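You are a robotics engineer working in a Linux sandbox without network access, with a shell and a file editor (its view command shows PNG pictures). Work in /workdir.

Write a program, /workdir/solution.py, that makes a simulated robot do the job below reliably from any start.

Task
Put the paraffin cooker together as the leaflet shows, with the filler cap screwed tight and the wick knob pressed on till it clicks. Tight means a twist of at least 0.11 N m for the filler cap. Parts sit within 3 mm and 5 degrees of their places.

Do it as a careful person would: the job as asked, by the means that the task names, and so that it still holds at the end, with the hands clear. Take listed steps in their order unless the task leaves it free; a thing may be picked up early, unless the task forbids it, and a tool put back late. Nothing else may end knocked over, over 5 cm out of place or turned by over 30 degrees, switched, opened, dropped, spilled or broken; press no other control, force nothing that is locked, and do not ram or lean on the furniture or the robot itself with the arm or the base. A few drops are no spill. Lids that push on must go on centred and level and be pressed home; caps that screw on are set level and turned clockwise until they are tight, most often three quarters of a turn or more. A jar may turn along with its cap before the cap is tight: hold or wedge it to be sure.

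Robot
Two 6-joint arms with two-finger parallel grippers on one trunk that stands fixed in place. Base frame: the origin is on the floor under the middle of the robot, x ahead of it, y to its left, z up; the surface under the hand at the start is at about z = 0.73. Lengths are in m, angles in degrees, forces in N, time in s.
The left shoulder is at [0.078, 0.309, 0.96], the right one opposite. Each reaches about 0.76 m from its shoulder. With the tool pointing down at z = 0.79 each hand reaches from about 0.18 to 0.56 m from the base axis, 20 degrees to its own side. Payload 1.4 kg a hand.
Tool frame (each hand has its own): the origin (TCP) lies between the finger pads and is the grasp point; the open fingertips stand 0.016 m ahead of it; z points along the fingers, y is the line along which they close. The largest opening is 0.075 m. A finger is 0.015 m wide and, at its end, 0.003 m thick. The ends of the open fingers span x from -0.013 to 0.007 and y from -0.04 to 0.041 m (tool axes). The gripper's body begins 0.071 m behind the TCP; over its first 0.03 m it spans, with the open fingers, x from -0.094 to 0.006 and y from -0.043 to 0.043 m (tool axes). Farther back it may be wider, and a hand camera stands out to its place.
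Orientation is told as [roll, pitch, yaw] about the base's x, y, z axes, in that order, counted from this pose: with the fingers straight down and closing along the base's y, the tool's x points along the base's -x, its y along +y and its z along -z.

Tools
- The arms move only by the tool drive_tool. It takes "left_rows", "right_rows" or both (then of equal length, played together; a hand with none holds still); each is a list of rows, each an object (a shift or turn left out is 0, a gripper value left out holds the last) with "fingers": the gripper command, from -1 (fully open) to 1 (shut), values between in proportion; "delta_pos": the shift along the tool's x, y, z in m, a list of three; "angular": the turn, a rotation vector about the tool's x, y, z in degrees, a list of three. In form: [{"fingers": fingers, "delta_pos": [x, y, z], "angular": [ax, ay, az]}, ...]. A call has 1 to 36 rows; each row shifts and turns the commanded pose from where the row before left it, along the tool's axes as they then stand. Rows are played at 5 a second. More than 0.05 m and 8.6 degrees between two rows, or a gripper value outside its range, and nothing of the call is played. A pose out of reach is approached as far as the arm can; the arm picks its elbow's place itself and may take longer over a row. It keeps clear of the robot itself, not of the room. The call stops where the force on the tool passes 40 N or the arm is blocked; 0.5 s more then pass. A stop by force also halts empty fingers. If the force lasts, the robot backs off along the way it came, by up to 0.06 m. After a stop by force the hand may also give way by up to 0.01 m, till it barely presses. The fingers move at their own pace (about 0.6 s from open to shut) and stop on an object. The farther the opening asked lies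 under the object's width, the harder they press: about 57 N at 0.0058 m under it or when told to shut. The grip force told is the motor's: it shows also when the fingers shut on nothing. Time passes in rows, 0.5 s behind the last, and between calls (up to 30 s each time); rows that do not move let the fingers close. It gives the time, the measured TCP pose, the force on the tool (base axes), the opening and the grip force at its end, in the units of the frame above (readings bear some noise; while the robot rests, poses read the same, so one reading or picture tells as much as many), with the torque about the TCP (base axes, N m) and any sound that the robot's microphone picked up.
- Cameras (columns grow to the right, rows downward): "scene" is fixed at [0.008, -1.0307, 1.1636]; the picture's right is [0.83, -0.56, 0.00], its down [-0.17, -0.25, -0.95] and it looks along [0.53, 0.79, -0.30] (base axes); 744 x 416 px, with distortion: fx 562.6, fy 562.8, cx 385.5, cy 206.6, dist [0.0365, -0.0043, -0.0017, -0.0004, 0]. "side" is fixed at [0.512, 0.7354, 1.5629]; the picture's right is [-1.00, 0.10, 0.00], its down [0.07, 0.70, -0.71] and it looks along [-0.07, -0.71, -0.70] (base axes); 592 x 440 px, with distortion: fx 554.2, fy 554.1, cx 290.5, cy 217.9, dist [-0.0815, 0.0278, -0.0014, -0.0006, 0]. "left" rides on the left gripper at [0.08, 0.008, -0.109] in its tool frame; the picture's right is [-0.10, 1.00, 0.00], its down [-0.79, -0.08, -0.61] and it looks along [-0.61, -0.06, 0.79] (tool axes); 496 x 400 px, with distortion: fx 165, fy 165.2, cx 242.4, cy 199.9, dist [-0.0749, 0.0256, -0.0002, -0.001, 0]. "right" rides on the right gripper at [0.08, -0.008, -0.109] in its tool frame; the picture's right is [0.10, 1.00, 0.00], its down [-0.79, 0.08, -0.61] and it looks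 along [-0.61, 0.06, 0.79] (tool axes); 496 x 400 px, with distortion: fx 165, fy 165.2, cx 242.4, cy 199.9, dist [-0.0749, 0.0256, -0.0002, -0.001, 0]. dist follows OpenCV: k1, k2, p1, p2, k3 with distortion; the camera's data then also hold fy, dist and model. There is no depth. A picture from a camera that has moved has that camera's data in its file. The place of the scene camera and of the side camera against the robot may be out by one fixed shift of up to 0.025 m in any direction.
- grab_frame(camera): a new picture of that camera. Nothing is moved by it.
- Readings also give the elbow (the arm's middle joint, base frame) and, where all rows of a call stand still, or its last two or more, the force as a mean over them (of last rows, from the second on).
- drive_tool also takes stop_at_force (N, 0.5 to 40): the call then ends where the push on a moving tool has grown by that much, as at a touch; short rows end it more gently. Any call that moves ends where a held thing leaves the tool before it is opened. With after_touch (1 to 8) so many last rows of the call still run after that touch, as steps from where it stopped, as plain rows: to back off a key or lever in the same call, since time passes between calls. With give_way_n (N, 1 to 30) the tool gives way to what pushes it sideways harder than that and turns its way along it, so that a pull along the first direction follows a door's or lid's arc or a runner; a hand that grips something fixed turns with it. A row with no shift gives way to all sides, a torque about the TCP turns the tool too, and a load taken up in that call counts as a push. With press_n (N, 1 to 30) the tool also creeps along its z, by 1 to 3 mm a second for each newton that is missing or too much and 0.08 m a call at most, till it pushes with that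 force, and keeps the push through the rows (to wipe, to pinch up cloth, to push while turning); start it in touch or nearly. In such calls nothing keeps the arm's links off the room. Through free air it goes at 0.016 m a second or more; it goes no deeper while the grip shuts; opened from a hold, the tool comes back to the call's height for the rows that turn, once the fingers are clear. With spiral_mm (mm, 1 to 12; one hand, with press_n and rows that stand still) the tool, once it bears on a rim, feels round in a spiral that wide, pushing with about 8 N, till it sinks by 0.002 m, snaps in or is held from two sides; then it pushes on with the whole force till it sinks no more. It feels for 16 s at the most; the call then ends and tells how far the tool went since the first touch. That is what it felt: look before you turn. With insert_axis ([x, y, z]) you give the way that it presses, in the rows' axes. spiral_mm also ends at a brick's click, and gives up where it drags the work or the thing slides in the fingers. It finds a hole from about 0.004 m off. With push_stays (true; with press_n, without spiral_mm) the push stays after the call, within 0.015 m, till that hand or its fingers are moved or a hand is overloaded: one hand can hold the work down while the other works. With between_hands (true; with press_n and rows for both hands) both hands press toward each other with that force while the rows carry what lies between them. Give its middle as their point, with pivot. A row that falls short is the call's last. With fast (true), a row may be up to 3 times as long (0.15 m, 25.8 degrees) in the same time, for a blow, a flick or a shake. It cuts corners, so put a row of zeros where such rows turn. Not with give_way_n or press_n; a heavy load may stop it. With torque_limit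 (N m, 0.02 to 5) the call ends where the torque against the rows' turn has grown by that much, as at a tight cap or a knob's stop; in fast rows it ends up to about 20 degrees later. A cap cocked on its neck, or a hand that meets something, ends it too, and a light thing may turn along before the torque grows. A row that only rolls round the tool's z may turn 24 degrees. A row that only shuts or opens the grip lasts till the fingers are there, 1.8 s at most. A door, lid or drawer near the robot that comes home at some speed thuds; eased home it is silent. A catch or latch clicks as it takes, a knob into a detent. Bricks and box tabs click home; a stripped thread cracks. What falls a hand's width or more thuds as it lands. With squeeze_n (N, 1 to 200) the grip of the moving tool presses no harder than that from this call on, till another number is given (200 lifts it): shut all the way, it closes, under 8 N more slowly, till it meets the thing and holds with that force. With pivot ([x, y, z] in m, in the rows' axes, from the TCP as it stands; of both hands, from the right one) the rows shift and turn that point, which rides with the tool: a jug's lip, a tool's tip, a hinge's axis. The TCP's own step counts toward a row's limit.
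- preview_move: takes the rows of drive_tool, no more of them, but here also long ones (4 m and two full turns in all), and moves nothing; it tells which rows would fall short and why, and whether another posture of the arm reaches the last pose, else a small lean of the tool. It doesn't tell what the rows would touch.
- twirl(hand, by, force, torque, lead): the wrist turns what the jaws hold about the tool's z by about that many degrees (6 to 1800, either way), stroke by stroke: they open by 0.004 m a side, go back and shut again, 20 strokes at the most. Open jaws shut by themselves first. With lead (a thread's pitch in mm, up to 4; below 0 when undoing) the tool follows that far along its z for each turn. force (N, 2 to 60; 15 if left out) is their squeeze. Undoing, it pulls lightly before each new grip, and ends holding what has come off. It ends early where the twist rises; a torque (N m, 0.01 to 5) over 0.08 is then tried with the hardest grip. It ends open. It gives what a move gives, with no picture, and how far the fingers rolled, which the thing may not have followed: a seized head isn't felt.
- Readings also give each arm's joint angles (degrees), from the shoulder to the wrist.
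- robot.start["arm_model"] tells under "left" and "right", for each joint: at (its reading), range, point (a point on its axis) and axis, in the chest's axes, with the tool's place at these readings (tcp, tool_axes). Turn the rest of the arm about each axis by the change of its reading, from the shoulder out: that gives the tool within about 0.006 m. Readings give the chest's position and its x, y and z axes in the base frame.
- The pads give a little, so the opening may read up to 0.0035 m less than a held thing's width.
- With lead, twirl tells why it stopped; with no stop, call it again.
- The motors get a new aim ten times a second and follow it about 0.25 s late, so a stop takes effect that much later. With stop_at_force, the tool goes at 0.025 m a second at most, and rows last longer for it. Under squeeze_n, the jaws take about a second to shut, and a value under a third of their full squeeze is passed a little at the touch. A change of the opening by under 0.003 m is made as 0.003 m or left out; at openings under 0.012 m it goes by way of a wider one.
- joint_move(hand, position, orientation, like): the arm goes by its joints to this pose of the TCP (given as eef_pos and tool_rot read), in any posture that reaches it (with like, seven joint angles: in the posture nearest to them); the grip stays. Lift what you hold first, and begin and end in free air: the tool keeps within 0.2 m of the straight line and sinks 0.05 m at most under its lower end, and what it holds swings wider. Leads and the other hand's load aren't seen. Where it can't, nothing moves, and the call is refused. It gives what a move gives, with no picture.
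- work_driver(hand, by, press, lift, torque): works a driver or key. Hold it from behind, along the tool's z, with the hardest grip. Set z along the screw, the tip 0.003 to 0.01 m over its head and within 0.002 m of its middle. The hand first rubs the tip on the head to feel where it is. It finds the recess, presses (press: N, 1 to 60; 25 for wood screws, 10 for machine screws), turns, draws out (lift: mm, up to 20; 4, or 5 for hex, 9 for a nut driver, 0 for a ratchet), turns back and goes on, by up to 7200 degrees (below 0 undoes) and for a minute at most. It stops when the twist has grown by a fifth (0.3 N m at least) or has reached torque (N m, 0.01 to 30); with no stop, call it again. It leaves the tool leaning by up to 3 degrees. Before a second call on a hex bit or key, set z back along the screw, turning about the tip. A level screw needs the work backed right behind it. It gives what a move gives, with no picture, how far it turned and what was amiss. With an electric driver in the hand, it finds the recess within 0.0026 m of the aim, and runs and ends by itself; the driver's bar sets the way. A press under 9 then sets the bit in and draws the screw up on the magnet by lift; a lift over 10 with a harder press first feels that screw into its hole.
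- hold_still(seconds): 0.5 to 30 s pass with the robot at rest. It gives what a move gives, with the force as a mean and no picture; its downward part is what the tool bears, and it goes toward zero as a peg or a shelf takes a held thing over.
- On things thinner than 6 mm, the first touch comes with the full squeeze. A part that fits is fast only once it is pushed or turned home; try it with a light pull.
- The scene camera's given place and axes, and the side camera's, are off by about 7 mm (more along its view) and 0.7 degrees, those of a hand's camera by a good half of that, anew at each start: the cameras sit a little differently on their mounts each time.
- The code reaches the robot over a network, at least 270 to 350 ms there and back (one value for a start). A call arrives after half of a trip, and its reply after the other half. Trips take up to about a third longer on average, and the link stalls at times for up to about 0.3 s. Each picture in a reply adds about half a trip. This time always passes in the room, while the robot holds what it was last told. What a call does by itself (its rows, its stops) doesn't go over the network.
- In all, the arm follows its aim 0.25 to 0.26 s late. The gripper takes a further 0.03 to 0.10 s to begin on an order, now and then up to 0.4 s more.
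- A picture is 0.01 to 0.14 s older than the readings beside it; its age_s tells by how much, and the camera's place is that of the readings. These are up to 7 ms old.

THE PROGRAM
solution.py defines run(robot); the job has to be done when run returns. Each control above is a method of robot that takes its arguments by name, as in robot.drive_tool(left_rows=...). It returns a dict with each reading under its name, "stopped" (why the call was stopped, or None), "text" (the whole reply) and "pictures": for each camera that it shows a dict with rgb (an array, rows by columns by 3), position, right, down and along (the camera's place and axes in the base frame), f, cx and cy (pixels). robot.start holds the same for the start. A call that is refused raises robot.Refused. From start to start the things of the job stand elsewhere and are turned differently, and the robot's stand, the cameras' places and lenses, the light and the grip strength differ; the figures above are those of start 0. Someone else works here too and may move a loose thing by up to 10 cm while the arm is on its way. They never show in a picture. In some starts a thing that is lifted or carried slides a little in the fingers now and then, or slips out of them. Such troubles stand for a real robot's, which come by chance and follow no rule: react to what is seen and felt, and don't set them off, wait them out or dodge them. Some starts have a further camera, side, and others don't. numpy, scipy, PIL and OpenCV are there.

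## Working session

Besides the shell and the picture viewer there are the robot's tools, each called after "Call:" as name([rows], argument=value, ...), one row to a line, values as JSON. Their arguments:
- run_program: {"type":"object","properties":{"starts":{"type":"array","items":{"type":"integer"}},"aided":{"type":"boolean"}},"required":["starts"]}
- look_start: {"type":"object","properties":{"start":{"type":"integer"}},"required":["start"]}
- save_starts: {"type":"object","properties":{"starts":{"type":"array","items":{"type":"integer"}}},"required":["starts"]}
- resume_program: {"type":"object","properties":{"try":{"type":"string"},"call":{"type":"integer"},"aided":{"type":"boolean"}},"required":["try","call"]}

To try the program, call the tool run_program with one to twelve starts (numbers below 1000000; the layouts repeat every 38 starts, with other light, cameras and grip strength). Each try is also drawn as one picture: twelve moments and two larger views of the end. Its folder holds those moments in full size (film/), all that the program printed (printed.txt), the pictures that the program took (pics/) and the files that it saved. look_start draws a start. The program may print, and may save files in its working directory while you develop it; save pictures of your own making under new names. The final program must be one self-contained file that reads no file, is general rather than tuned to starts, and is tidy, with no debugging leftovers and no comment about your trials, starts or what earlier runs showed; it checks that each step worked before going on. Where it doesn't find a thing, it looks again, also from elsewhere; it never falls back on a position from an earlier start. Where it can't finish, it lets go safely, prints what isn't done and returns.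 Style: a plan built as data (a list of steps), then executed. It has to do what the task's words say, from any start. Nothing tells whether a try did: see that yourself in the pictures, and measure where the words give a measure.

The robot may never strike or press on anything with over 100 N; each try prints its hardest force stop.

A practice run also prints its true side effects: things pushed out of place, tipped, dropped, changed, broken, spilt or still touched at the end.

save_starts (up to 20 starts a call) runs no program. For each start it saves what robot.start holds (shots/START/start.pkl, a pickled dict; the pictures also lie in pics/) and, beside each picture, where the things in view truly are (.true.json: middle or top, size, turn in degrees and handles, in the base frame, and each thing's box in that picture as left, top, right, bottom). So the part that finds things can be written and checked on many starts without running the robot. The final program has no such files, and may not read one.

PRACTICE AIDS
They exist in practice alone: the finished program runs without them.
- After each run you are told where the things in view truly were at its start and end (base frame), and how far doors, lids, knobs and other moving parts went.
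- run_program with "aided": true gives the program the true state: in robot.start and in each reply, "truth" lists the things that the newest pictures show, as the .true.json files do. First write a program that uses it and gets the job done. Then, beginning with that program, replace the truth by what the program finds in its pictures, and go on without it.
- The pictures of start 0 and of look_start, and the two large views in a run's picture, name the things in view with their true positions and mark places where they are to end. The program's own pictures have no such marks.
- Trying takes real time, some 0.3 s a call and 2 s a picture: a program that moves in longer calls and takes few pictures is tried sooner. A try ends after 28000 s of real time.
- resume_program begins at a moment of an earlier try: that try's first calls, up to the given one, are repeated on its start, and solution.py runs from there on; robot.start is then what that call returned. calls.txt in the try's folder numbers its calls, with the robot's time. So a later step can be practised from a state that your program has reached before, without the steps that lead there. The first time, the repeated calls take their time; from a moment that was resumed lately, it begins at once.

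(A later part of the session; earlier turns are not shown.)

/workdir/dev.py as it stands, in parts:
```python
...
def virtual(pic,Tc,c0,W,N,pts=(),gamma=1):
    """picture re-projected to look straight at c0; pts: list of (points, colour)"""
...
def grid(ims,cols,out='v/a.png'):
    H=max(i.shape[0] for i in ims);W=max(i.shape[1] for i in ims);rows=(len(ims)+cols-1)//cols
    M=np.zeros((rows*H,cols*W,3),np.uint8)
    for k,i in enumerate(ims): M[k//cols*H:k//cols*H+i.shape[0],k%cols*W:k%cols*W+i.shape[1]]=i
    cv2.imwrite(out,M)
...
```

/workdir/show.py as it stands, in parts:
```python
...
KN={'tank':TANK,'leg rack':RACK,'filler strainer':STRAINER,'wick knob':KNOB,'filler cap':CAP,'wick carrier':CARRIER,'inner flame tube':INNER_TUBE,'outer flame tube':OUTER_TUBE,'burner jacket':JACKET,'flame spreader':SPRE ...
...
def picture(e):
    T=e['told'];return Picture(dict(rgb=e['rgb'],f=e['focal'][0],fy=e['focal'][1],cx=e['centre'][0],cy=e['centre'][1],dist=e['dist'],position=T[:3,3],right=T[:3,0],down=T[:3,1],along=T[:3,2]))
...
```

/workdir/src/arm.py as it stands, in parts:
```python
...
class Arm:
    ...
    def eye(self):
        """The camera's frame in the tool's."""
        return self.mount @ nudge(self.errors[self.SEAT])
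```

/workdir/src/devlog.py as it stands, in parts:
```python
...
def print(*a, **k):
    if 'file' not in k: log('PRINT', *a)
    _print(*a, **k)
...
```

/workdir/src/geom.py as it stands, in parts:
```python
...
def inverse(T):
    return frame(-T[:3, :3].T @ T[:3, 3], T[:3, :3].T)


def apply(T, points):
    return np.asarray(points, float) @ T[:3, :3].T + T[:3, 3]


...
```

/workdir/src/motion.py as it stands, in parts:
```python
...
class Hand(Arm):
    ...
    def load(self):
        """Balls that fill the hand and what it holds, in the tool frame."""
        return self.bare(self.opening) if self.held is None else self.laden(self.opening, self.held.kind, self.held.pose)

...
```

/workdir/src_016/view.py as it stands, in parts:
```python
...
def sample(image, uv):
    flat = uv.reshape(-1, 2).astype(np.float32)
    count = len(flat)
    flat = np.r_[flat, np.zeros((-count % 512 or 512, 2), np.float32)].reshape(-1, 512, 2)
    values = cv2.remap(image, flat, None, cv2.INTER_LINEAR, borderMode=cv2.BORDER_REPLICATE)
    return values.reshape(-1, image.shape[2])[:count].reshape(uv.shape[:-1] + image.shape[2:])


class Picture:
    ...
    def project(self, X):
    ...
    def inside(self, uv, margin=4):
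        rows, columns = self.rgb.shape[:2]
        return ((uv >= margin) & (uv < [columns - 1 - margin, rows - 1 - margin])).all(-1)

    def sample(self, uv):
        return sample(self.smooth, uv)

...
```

```bash
cd /workdir; grep -l "slipped out" runs/*/out.txt | while read f; do echo $f $(grep "slipped out" $f | head -3 | cut -c1-110); done; ls runs | tail -40 | tr '\n' ' '; cat show.py rebuild.py; cat t45.py; cat sec.sh tr.py ed.py
```

```text
runs/010_start7/out.txt [437] PRINT put in cooker top: the cooker top slipped out of the fingers; trying again
runs/013_start42/out.txt [220] PRINT put in inner flame tube: the inner flame tube slipped out of the fingers; trying again
runs/013_start72/out.txt [408] PRINT put in flame spreader: the flame spreader slipped out of the fingers; trying again
runs/013_start75/out.txt [335] PRINT put in burner jacket: the burner jacket slipped out of the fingers; trying again [552] PRINT put in pot stand: the pot stand slipped out of the fingers; trying again
runs/017_start100/out.txt [294] PRINT put in outer flame tube: the outer flame tube slipped out of the fingers; trying again
runs/017_start52/out.txt [377] PRINT put in burner jacket: the burner jacket slipped out of the fingers; trying again
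runs/017_start60/out.txt [221] PRINT put in wick carrier: the wick carrier slipped out of the fingers; trying again
007_start7 007_start8 008_start6 009_start2 009_start6 009_start8 010_start2 010_start36 010_start37 010_start6 010_start7 010_start8 011_start34 011_start37 012_start37 013_start42 013_start43 013_start48 013_start52 013_start53 013_start55 013_start60 013_start61 013_start63 013_start65 013_start72 013_start75 014_start43 015_start65 016_start65 017_start100 017_start101 017_start107 017_start43 017_start48 017_start52 017_start60 017_start61 017_start65 017_start83 """show.py run thing width n1 n2 ... : zoomed overlays of logged shots ('-' as thing: whole picture)"""
import sys,pickle,glob
exec(''.join(open(f'/workdir/src/{f}.py').read() for f in 'geom shape view hand parts arm track motion'.split()))
np.set_printoptions(precision=1,suppress=True,linewidth=200)
_d=open('/workdir/dev.py').read();exec(_d[_d.index('def virtual'):_d.index('def truth')])
KN={'tank':TANK,'leg rack':RACK,'filler strainer':STRAINER,'wick knob':KNOB,'filler cap':CAP,'wick carrier':CARRIER,'inner flame tube':INNER_TUBE,'outer flame tube':OUTER_TUBE,'burner jacket':JACKET,'flame spreader':SPREADER,'cooker top':TOP,'pot stand':POT_STAND,**{f'leg {i}':LEG for i in range(1,5)}}
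def load(run):
    S={e['n']:e for e in pickle.load(open(f'/workdir/runs/{run}/shots.pkl','rb'))}
    for e in S.values():
        if 'png' in e: e['rgb']=cv2.imdecode(e['png'],1)
    return S
def picture(e):
    T=e['told'];return Picture(dict(rgb=e['rgb'],f=e['focal'][0],fy=e['focal'][1],cx=e['centre'][0],cy=e['centre'][1],dist=e['dist'],position=T[:3,3],right=T[:3,0],down=T[:3,1],along=T[:3,2]))
def pts(e,sp=.004):
    out=[]
    for n,W in e['things'].items():
        if n not in KN: continue
        E=edge_points(KN[n].solids,(inverse(W)@e['cam'])[:3,3],sp);P=apply(W,E[:,:3]);k=np.ones(len(P),bool)
        for m,V in e['things'].items():
            if m!=n and m in KN and len(P): k&=~hidden(KN[m].solids,apply(inverse(V),apply(W,E[:,:3]+4e-4*E[:,6:9])),(inverse(V)@e['cam'])[:3,3])
        out.append((P[k&(apply(inverse(e['cam']),P)[:,2]>.02)],(0,255,255)))
    return out
def zoom(e,name,W,N=420,dots=True):
    p=picture(e)
    if name=='-':
        im=cv2.resize(e['rgb'][...,::-1],None,fx=1.5,fy=1.5,interpolation=cv2.INTER_CUBIC)
        for P,c in pts(e,.008) if dots else ():
            for a in (p.project(apply(inverse(e['cam']),P))+.5)*1.5-.5:
                if np.abs(a).max()<1e4: cv2.circle(im,tuple((a*16).astype(int).tolist()),10,c,-1,cv2.LINE_AA,4)
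        im=im[::-1,::-1].copy()
    else:
        n=[k for k in e['things'] if name in k]
        at=apply(e['things'][n[0]],KN[n[0]].middle) if n else np.array([t['centre'] for t in e['truth'] if name in t['name']][0])
        im=virtual(p,e['cam'],at,W,N,pts(e) if dots else (),.8)
    cv2.putText(im,f"{e['n']} {e['hand']}",(3,14),0,.5,(255,255,0),1);return im
if __name__=='__main__':
    ims=[]
    for spec in sys.argv[2:]:
        run,name,W,ns=spec.split(':');S=load(run)
        for n in ns.split(','): ims.append(zoom(S[int(n.rstrip('n'))],name,float(W)/1000,dots=not n.endswith('n')))
    grid(ims,int(sys.argv[1]))
"""Rebuilds a Job from a logged shot."""
import pickle,time,sys
exec(''.join(open(f'/workdir/src/{f}.py').read() for f in 'geom shape view hand parts arm track motion find scene work job'.split()))
np.set_printoptions(precision=2,suppress=True,linewidth=200)
_d=open('/workdir/dev.py').read();exec(_d[_d.index('def virtual'):_d.index('def truth')])
class Fake:
    Refused=Exception
    def __init__(s,start): s.start=pickle.load(open(f'/workdir/shots/{start}/start.pkl','rb'))
def data(e):
    T=e['told'];return dict(rgb=cv2.imdecode(e['png'],1),f=e['focal'][0],fy=e['focal'][1],cx=e['centre'][0],cy=e['centre'][1],dist=e['dist'],position=T[:3,3],right=T[:3,0],down=T[:3,1],along=T[:3,2])
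def shots_of(run): return {e['n']:e for e in pickle.load(open(f'/workdir/runs/{run}/shots.pkl','rb'))}
def rebuild(S,n,held=None,parked=True,spread=(.6,.1,.05,.5)):
    job=Job(Fake(0));e=S[n];H={h.name:h for h in job.hands};job.tracker.cov*=.01
    for x in S.values():
        if x['n']<=n:
            h=H[x['hand']];h.errors=x['errors'].copy();h.mount=inverse(x['reading'])@x['told'];h.opening=x['opening'];h.reading=h.command=h.seen_at=x['reading']
    hand=H[e['hand']];o=job.other(hand)
    if parked: o.reading=o.command=o.chain(o.rest_joints)[0]
    T={t.name:t for t in job.tracker.things}
    for name,W in e['things'].items(): job.tracker.put(T[name],None,W,spread_of(*spread))
    job.table=ConvexHull([W[:2,3] for k,W in next(x for x in S.values() if len(x['things'])>12)['things'].items() if 'leaflet' not in k and 'pack' not in k]).equations
    if held:
        p=T[held];job.tracker.reparent(p,hand);hand.held=p;hand.way=Way(hand,p.kind.grips[0],0,0)
    return job,hand,T
def shot_of(job,e):
    h={h.name:h for h in job.hands}[e['hand']];h.opening=e['opening'];return Shot(h,data(e))
def overlay(job,shot,thing,W,N=420):
    cam=shot.camera;E=job.tracker.points_in_view(shot,thing,inverse(cam)@thing.world,cam)
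    return virtual(shot.picture,cam,apply(thing.world,thing.kind.middle),W,N,[(apply(thing.world,E[:,:3]),(0,255,255))],.8)
def family(job):
    for h in job.hands: h.errors[22:]=0; job.tracker.cov[h.slots,h.slots]=np.diag(np.r_[Arm.SPREAD[:22]*.1,Arm.SPREAD[22:]]**2)
    for t in job.parts:
        if t.lost or isinstance(t.parent,Hand): continue
        if t.place[2]>TABLE+.03: job.tracker.put(t,job.tank,inverse(job.tank.world)@t.world,spread_of(.5,.5,.3,.5))
        elif t.kind is LEG and t.place[2]>TABLE+.003: job.tracker.put(t,job.rack,inverse(job.rack.world)@t.world,spread_of(.5,.5,.3,.5))
"""offline tipping plans for parts lying where they stood"""
exec(open('rebuild.py').read())
rng=np.random.default_rng(0)
for run in sys.argv[1:]:
    S=shots_of(run);job,hand,T=rebuild(S,30);family(job)
    for h in job.hands: h.opening=.075
    for p in job.parts:
        if p.name in('leg 2','leg 3','leg 4'): continue
        keep=(p.parent,p.pose);x,y=p.place[:2] if p.kind is not LEG else (.35,.3)
        for tilt in p.kind.falls.tilts[1:]:
            o=[]
            for yaw in (rng.uniform(0,6.3,3) if tilt<3 else [0]):
                job.tracker.put(p,None,on_table(x,y,yaw)@p.kind.resting(tilt),ON_TABLE);t=time.time()
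                R=[];job.take=lambda p,w:R.append(w);job.set_down=lambda h,s:0
                try: job.tip_up(p);w=R[0];o.append(f'{w.hand.name[0]}{w.lean/DEG:.0f}r{np.arcsin(w.tool(p)[2,1])/DEG:.0f}>{tilt_of(w.rest)/DEG:.0f}c{w.cost:.1f}({time.time()-t:.0f}s)')
                except Trouble: o.append(f'NO({time.time()-t:.0f}s)')
            print(run[-3:],p.name[:14],f'{x:.2f},{y:.2f}',round(tilt/DEG),*o,flush=True)
        p.parent,p.pose=keep
#!/bin/bash
# sec.sh run from to [width] : log lines with call numbers in a range, compressed
awk -v a=$2 -v b=$3 '{n=substr($1,2)+0} n>=a && n<=b' runs/$1/out.txt | sed 's/the force on the tool changed by as much as was asked.*/FORCE/; s/; the commanded pose is now the measured one//; s/  */ /g; s/\[ /[/g' | cut -c1-${4:-170}
"""tr.py run name : where a thing truly was, whenever it changed"""
import sys,pickle,numpy as np
exec(''.join(open(f'/workdir/src/{f}.py').read() for f in 'geom shape view hand parts arm track'.split()))
S=pickle.load(open(f'/workdir/runs/{sys.argv[1]}/shots.pkl','rb'));last=None
for e in S:
    c=[(tuple(t['centre']),t['yaw'],t['tilt']) for t in e['truth'] if sys.argv[2] in t['name']]
    if c and (last is None or len(c)==len(last) and any(np.abs(np.subtract(a[0],b[0])).max()>0.0025 or abs(a[1]-b[1])>2 or abs(a[2]-b[2])>2 for a,b in zip(c,last)) or len(c)>len(last)):
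        print(e['n'],c);last=c
def sub(f,a,b):
    p=f'/workdir/src/{f}.py';s=open(p).read(); assert s.count(a)==1,(f,s.count(a),a); open(p,'w').write(s.replace(a,b))
def between_(f,a,b,new):
    p=f'/workdir/src/{f}.py';s=open(p).read(); i=s.index(a); j=s.index(b,i) if b else len(s); open(p,'w').write(s[:i]+new+s[j:])
```

```bash
cd /workdir; export OMP_NUM_THREADS=1; python3 - <<'E'
import pickle
for run,name,n0 in(('013_start42','inner',220),('017_start52','jacket',377),('017_start60','carrier',221),('013_start72','spreader',408)):
    S=pickle.load(open(f'runs/{run}/shots.pkl','rb'))
    e=[e for e in S if e['n']>n0]
    print(run,[(x['n'],x['hand'][0]) for x in e][:14])
    c=[t for x in e[:8] for t in x['truth'] if name in t['name']]
    print(c[-1])
E
grep -h "taken" runs/017_start*/out.txt | head -0; grep -h -A3 "take burner jacket" runs/017_start*/out.txt | grep -E "take|taken" | cut -c1-150; for r in 017_start43 017_start48 017_start61; do grep -A8 "take burner jacket" runs/$r/out.txt | grep taken | cut -c1-150; done
```

```text
013_start42 [(223, 'r'), (225, 'r'), (227, 'r'), (231, 'l'), (233, 'l'), (235, 'l'), (237, 'l'), (239, 'l'), (241, 'l'), (244, 'r'), (246, 'r'), (248, 'r'), (250, 'r'), (252, 'r')]
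{'name': 'inner flame tube', 'centre': [0.31, -0.474, 0.748], 'size': [0.036, 0.036, 0.085], 'yaw': 150.0, 'tilt': 90, 'foot_top_z': [0.722, 0.773]}
017_start52 [(380, 'r'), (382, 'r'), (384, 'r'), (388, 'l'), (390, 'l'), (392, 'l'), (394, 'l'), (396, 'l'), (398, 'l'), (400, 'l'), (403, 'r'), (405, 'r'), (407, 'r'), (409, 'r')]
{'name': 'burner jacket', 'centre': [0.801, -0.487, 0.78], 'size': [0.1, 0.1, 0.094], 'yaw': 105.0, 'tilt': 90, 'foot_top_z': [0.72, 0.84]}
017_start60 [(224, 'r'), (228, 'l'), (230, 'l'), (232, 'l'), (234, 'l'), (236, 'l'), (238, 'l'), (240, 'l'), (242, 'l'), (244, 'l'), (247, 'r'), (249, 'r'), (251, 'r'), (253, 'r')]
{'name': 'wick carrier', 'centre': [0.532, -0.096, 0.749], 'size': [0.045, 0.045, 0.038], 'yaw': 18.0, 'tilt': 180, 'foot_top_z': [0.73, 0.768]}
013_start72 [(411, 'r'), (413, 'r'), (415, 'r'), (418, 'r'), (427, 'r'), (430, 'r'), (432, 'r'), (434, 'r'), (437, 'r'), (440, 'r'), (449, 'r'), (452, 'r'), (461, 'r'), (464, 'r')]
{'name': 'flame spreader', 'centre': [0.31, -0.341, 0.743], 'size': [0.048, 0.048, 0.027], 'yaw': 19.0, 'tilt': 180, 'foot_top_z': [0.73, 0.757]}
[325]  take burner jacket right lean 35 yaw 330 cost 3.2
[335]  taken [47.  48.2 74.7] lag [-0.9  0.1 -0.7] F [-0.7 -0.4 -1.4] Mz -0.01 open 3.1 jacke[2,-1,11]
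[253]  take burner jacket right lean 28 yaw 315 cost 3.0
[264]  taken [37.5 48.4 80.1] lag [-0.3  0.1  0. ] F [-0.8  0.2 -2.4] Mz -0.01 open 3.1 jacke[3,-2,12]
[286]  take burner jacket right lean 54 yaw 345 cost 3.8
[296]  taken [ 68.2 -48.5  54.5] lag [-0.8 -0.3 -0.3] F [-0.8  0.8 -2.9] Mz 0.02 open 4.8 jacke[2,0,12]
[326]  take burner jacket right lean 28 yaw 345 cost 3.0
[336]  taken [ 38.6 -49.   80.6] lag [ 0.4  0.7 -0.1] F [ 0.4 -0.4 -1.5] Mz 0.00 open 3.2 jacke[3,-1,12]
[285]  take burner jacket right lean 28 yaw 345 cost 3.0
[295]  taken [ 37.8 -48.8  80.6] lag [-0.7  0.6  0.2] F [ 0.  -0.7 -1.4] Mz 0.02 open 2.7 jacke[4,-1,12]
[366]  take burner jacket right lean 54 yaw 0 cost 4.2
[376]  taken [ 70.6 -48.4  53.3] lag [-2.8  2.  -1.2] F [ 4.3 -0.5 -2.2] Mz 0.00 open 4.1 jacke[-1,3,11]
[462]  take burner jacket right lean 42 yaw 330 cost 3.3
[472]  taken [55.7 48.5 70. ] lag [-0.2  0.3  0.1] F [ 0.7  0.1 -2. ] Mz 0.03 open 2.8 jacke[-2,-2,12]
[268]  take burner jacket right lean 35 yaw 345 cost 3.5
[278]  taken [47.6 49.  74.2] lag [-1.  -0.8  0.4] F [ 2.2 -0.9 -1.4] Mz -0.03 open 2.4 jacke[-1,-2,12]
[272]  take burner jacket right lean 35 yaw 345 cost 3.2
[282]  taken [47.8 48.7 74.4] lag [-1.4  0.1  0.3] F [ 0.8 -0.6 -1.8] Mz 0.00 open 2.5 jacke[2,-2,12]
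[336]  taken [ 38.6 -49.   80.6] lag [ 0.4  0.7 -0.1] F [ 0.4 -0.4 -1.5] Mz 0.00 open 3.2 jacke[3,-1,12]
[295]  taken [ 37.8 -48.8  80.6] lag [-0.7  0.6  0.2] F [ 0.  -0.7 -1.4] Mz 0.02 open 2.7 jacke[4,-1,12]
[472]  taken [55.7 48.5 70. ] lag [-0.2  0.3  0.1] F [ 0.7  0.1 -2. ] Mz 0.03 open 2.8 jacke[-2,-2,12]
```

View /workdir/start0/pics/000_side.png

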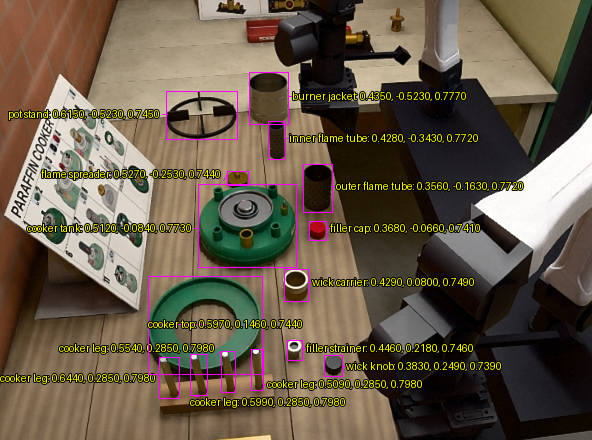

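```bash
cd /workdir; export OMP_NUM_THREADS=1; python3 tr.py 013_start72 spreader | tail -5; cat > t46.py <<'E'
"""t46.py run name width n.. : crops at the true place, or the best views if no n"""
import sys
exec(open('show.py').read().split("if __name__")[0])
ims=[]
for spec in sys.argv[2:]:
    run,name,W,n0,n1,k=spec.split(':');S=load(run);c=[]
    for n,e in S.items():
        t=[t for t in e['truth'] if name in t['name']]
        if int(n0)<=n<=int(n1) and t and 'cam' in e:
            at=np.array(t[0]['centre']);X=apply(inverse(e['cam']),at);p=picture(e)
            if X[2]>0 and p.inside(p.project(X),25) and p.project(X)[1]<260: c.append((np.linalg.norm(X),n,at))
    for d,n,at in sorted(c,key=lambda x:x[0])[:int(k)]:
        im=virtual(picture(S[n]),S[n]['cam'],at,float(W)/1000,300,(),.8);cv2.putText(im,f'{n} {d:.2f}',(3,14),0,.5,(255,255,0),1);ims.append(im)
grid(ims,int(sys.argv[1]))
E
python3 t46.py 4 013_start42:inner:150:221:300:3 013_start42:inner:150:0:219:1 017_start52:jacket:200:378:460:2 017_start52:jacket:200:0:370:2 017_start60:carrier:100:222:300:2 017_start60:carrier:100:0:215:2 013_start72:spreader:100:409:416:2 013_start72:spreader:100:0:400:2
```

```text
3 [((0.288, -0.343, 0.744), 77.0, 0)]
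411 [((0.306, -0.342, 0.744), 19.0, 143)]
427 [((0.31, -0.341, 0.743), 19.0, 180)]
```

View /workdir/v/a.png

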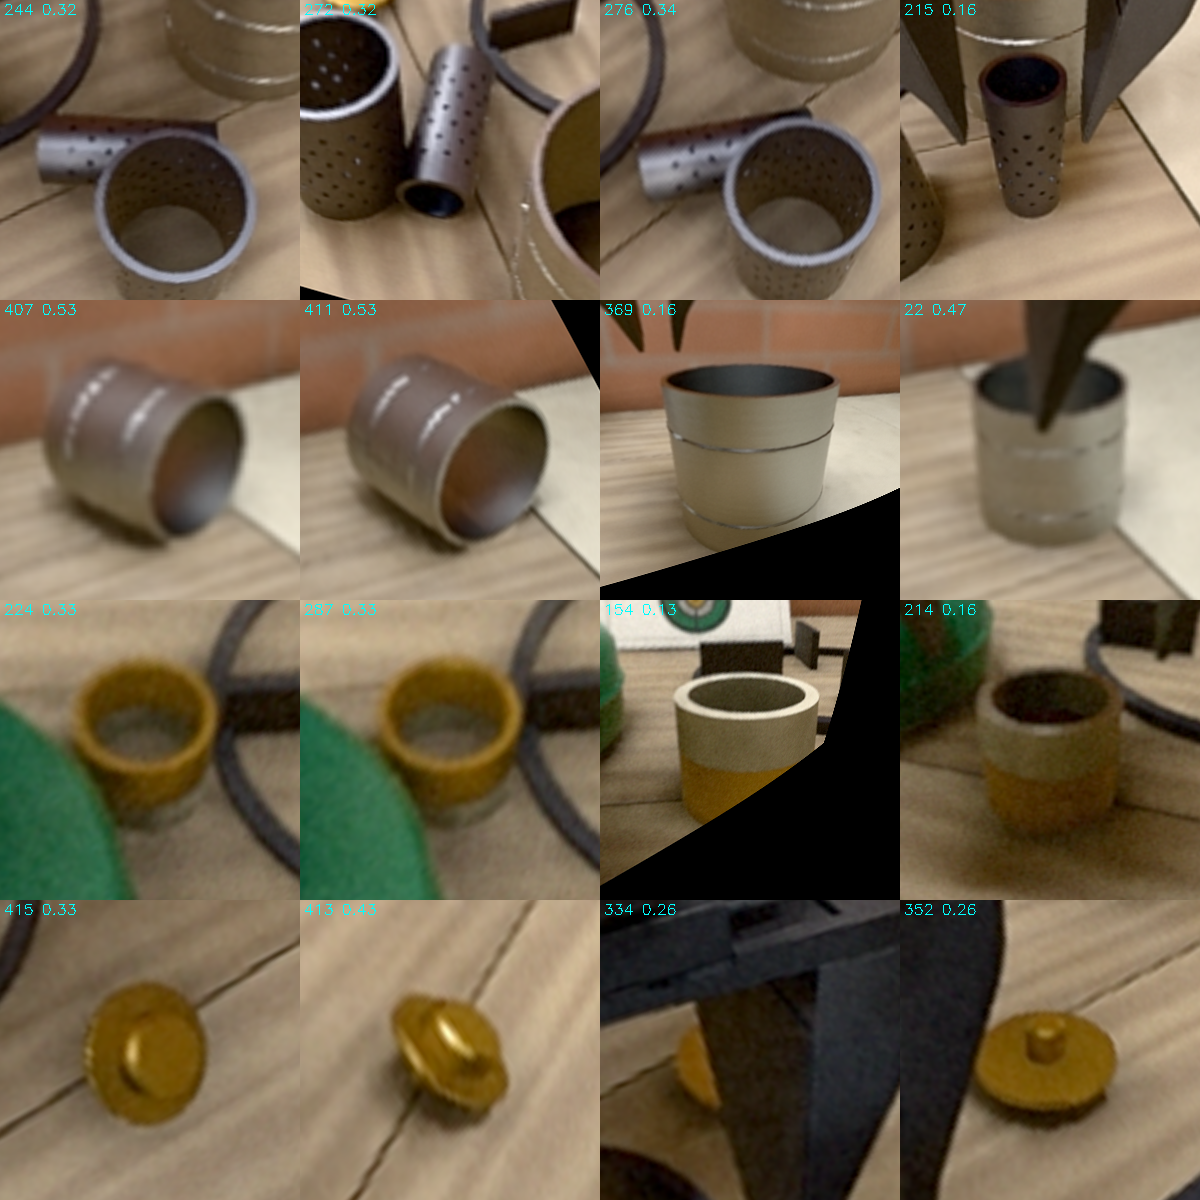

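```bash
cd /workdir; export OMP_NUM_THREADS=1; cat > t47.py <<'E'
import sys
exec(open('show.py').read().split("if __name__")[0])
rows=[]
for name in('inner flame tube','outer flame tube','burner jacket'):
    K=KN[name];ims=[]
    for run in '017_start43 017_start48 017_start61 017_start65 017_start101 017_start107'.split():
        S=load(run);c=[]
        for n,e in S.items():
            if 'cam' in e and name in e['things'] and e['things'][name][2,3]<.735 and n>40:
                W=e['things'][name];eye=apply(inverse(W),e['cam'][:3,3]);p=picture(e)
                X=apply(inverse(e['cam']),apply(W,[(0,0,0),(0,0,K.height)]))
                if (X[:,2]>0).all() and p.inside(p.project(X),30).all(): c.append((np.linalg.norm(eye)**2/np.hypot(*eye[:2]),n))
        for _,n in sorted(c)[:2]:
            e=S[n];W=e['things'][name];eye=apply(inverse(W),e['cam'][:3,3]);p=picture(e)
            a=np.arctan2(eye[1],eye[0])+np.linspace(-1,1,100);z=np.linspace(K.height+.004,-.004,280)
            A,Z=np.meshgrid(a,z);P=np.dstack([K.radius*np.cos(A),K.radius*np.sin(A),Z])
            im=sample(p.rgb,p.project(apply(inverse(e['cam'])@W,P)));ims.append(np.clip(im*110/np.median(im),0,255).astype('u1')[...,::-1])
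    rows.append(np.hstack(ims))
cv2.imwrite('v/a.png',np.vstack(rows))
E
python3 t47.py
```

```text
(no output)
```

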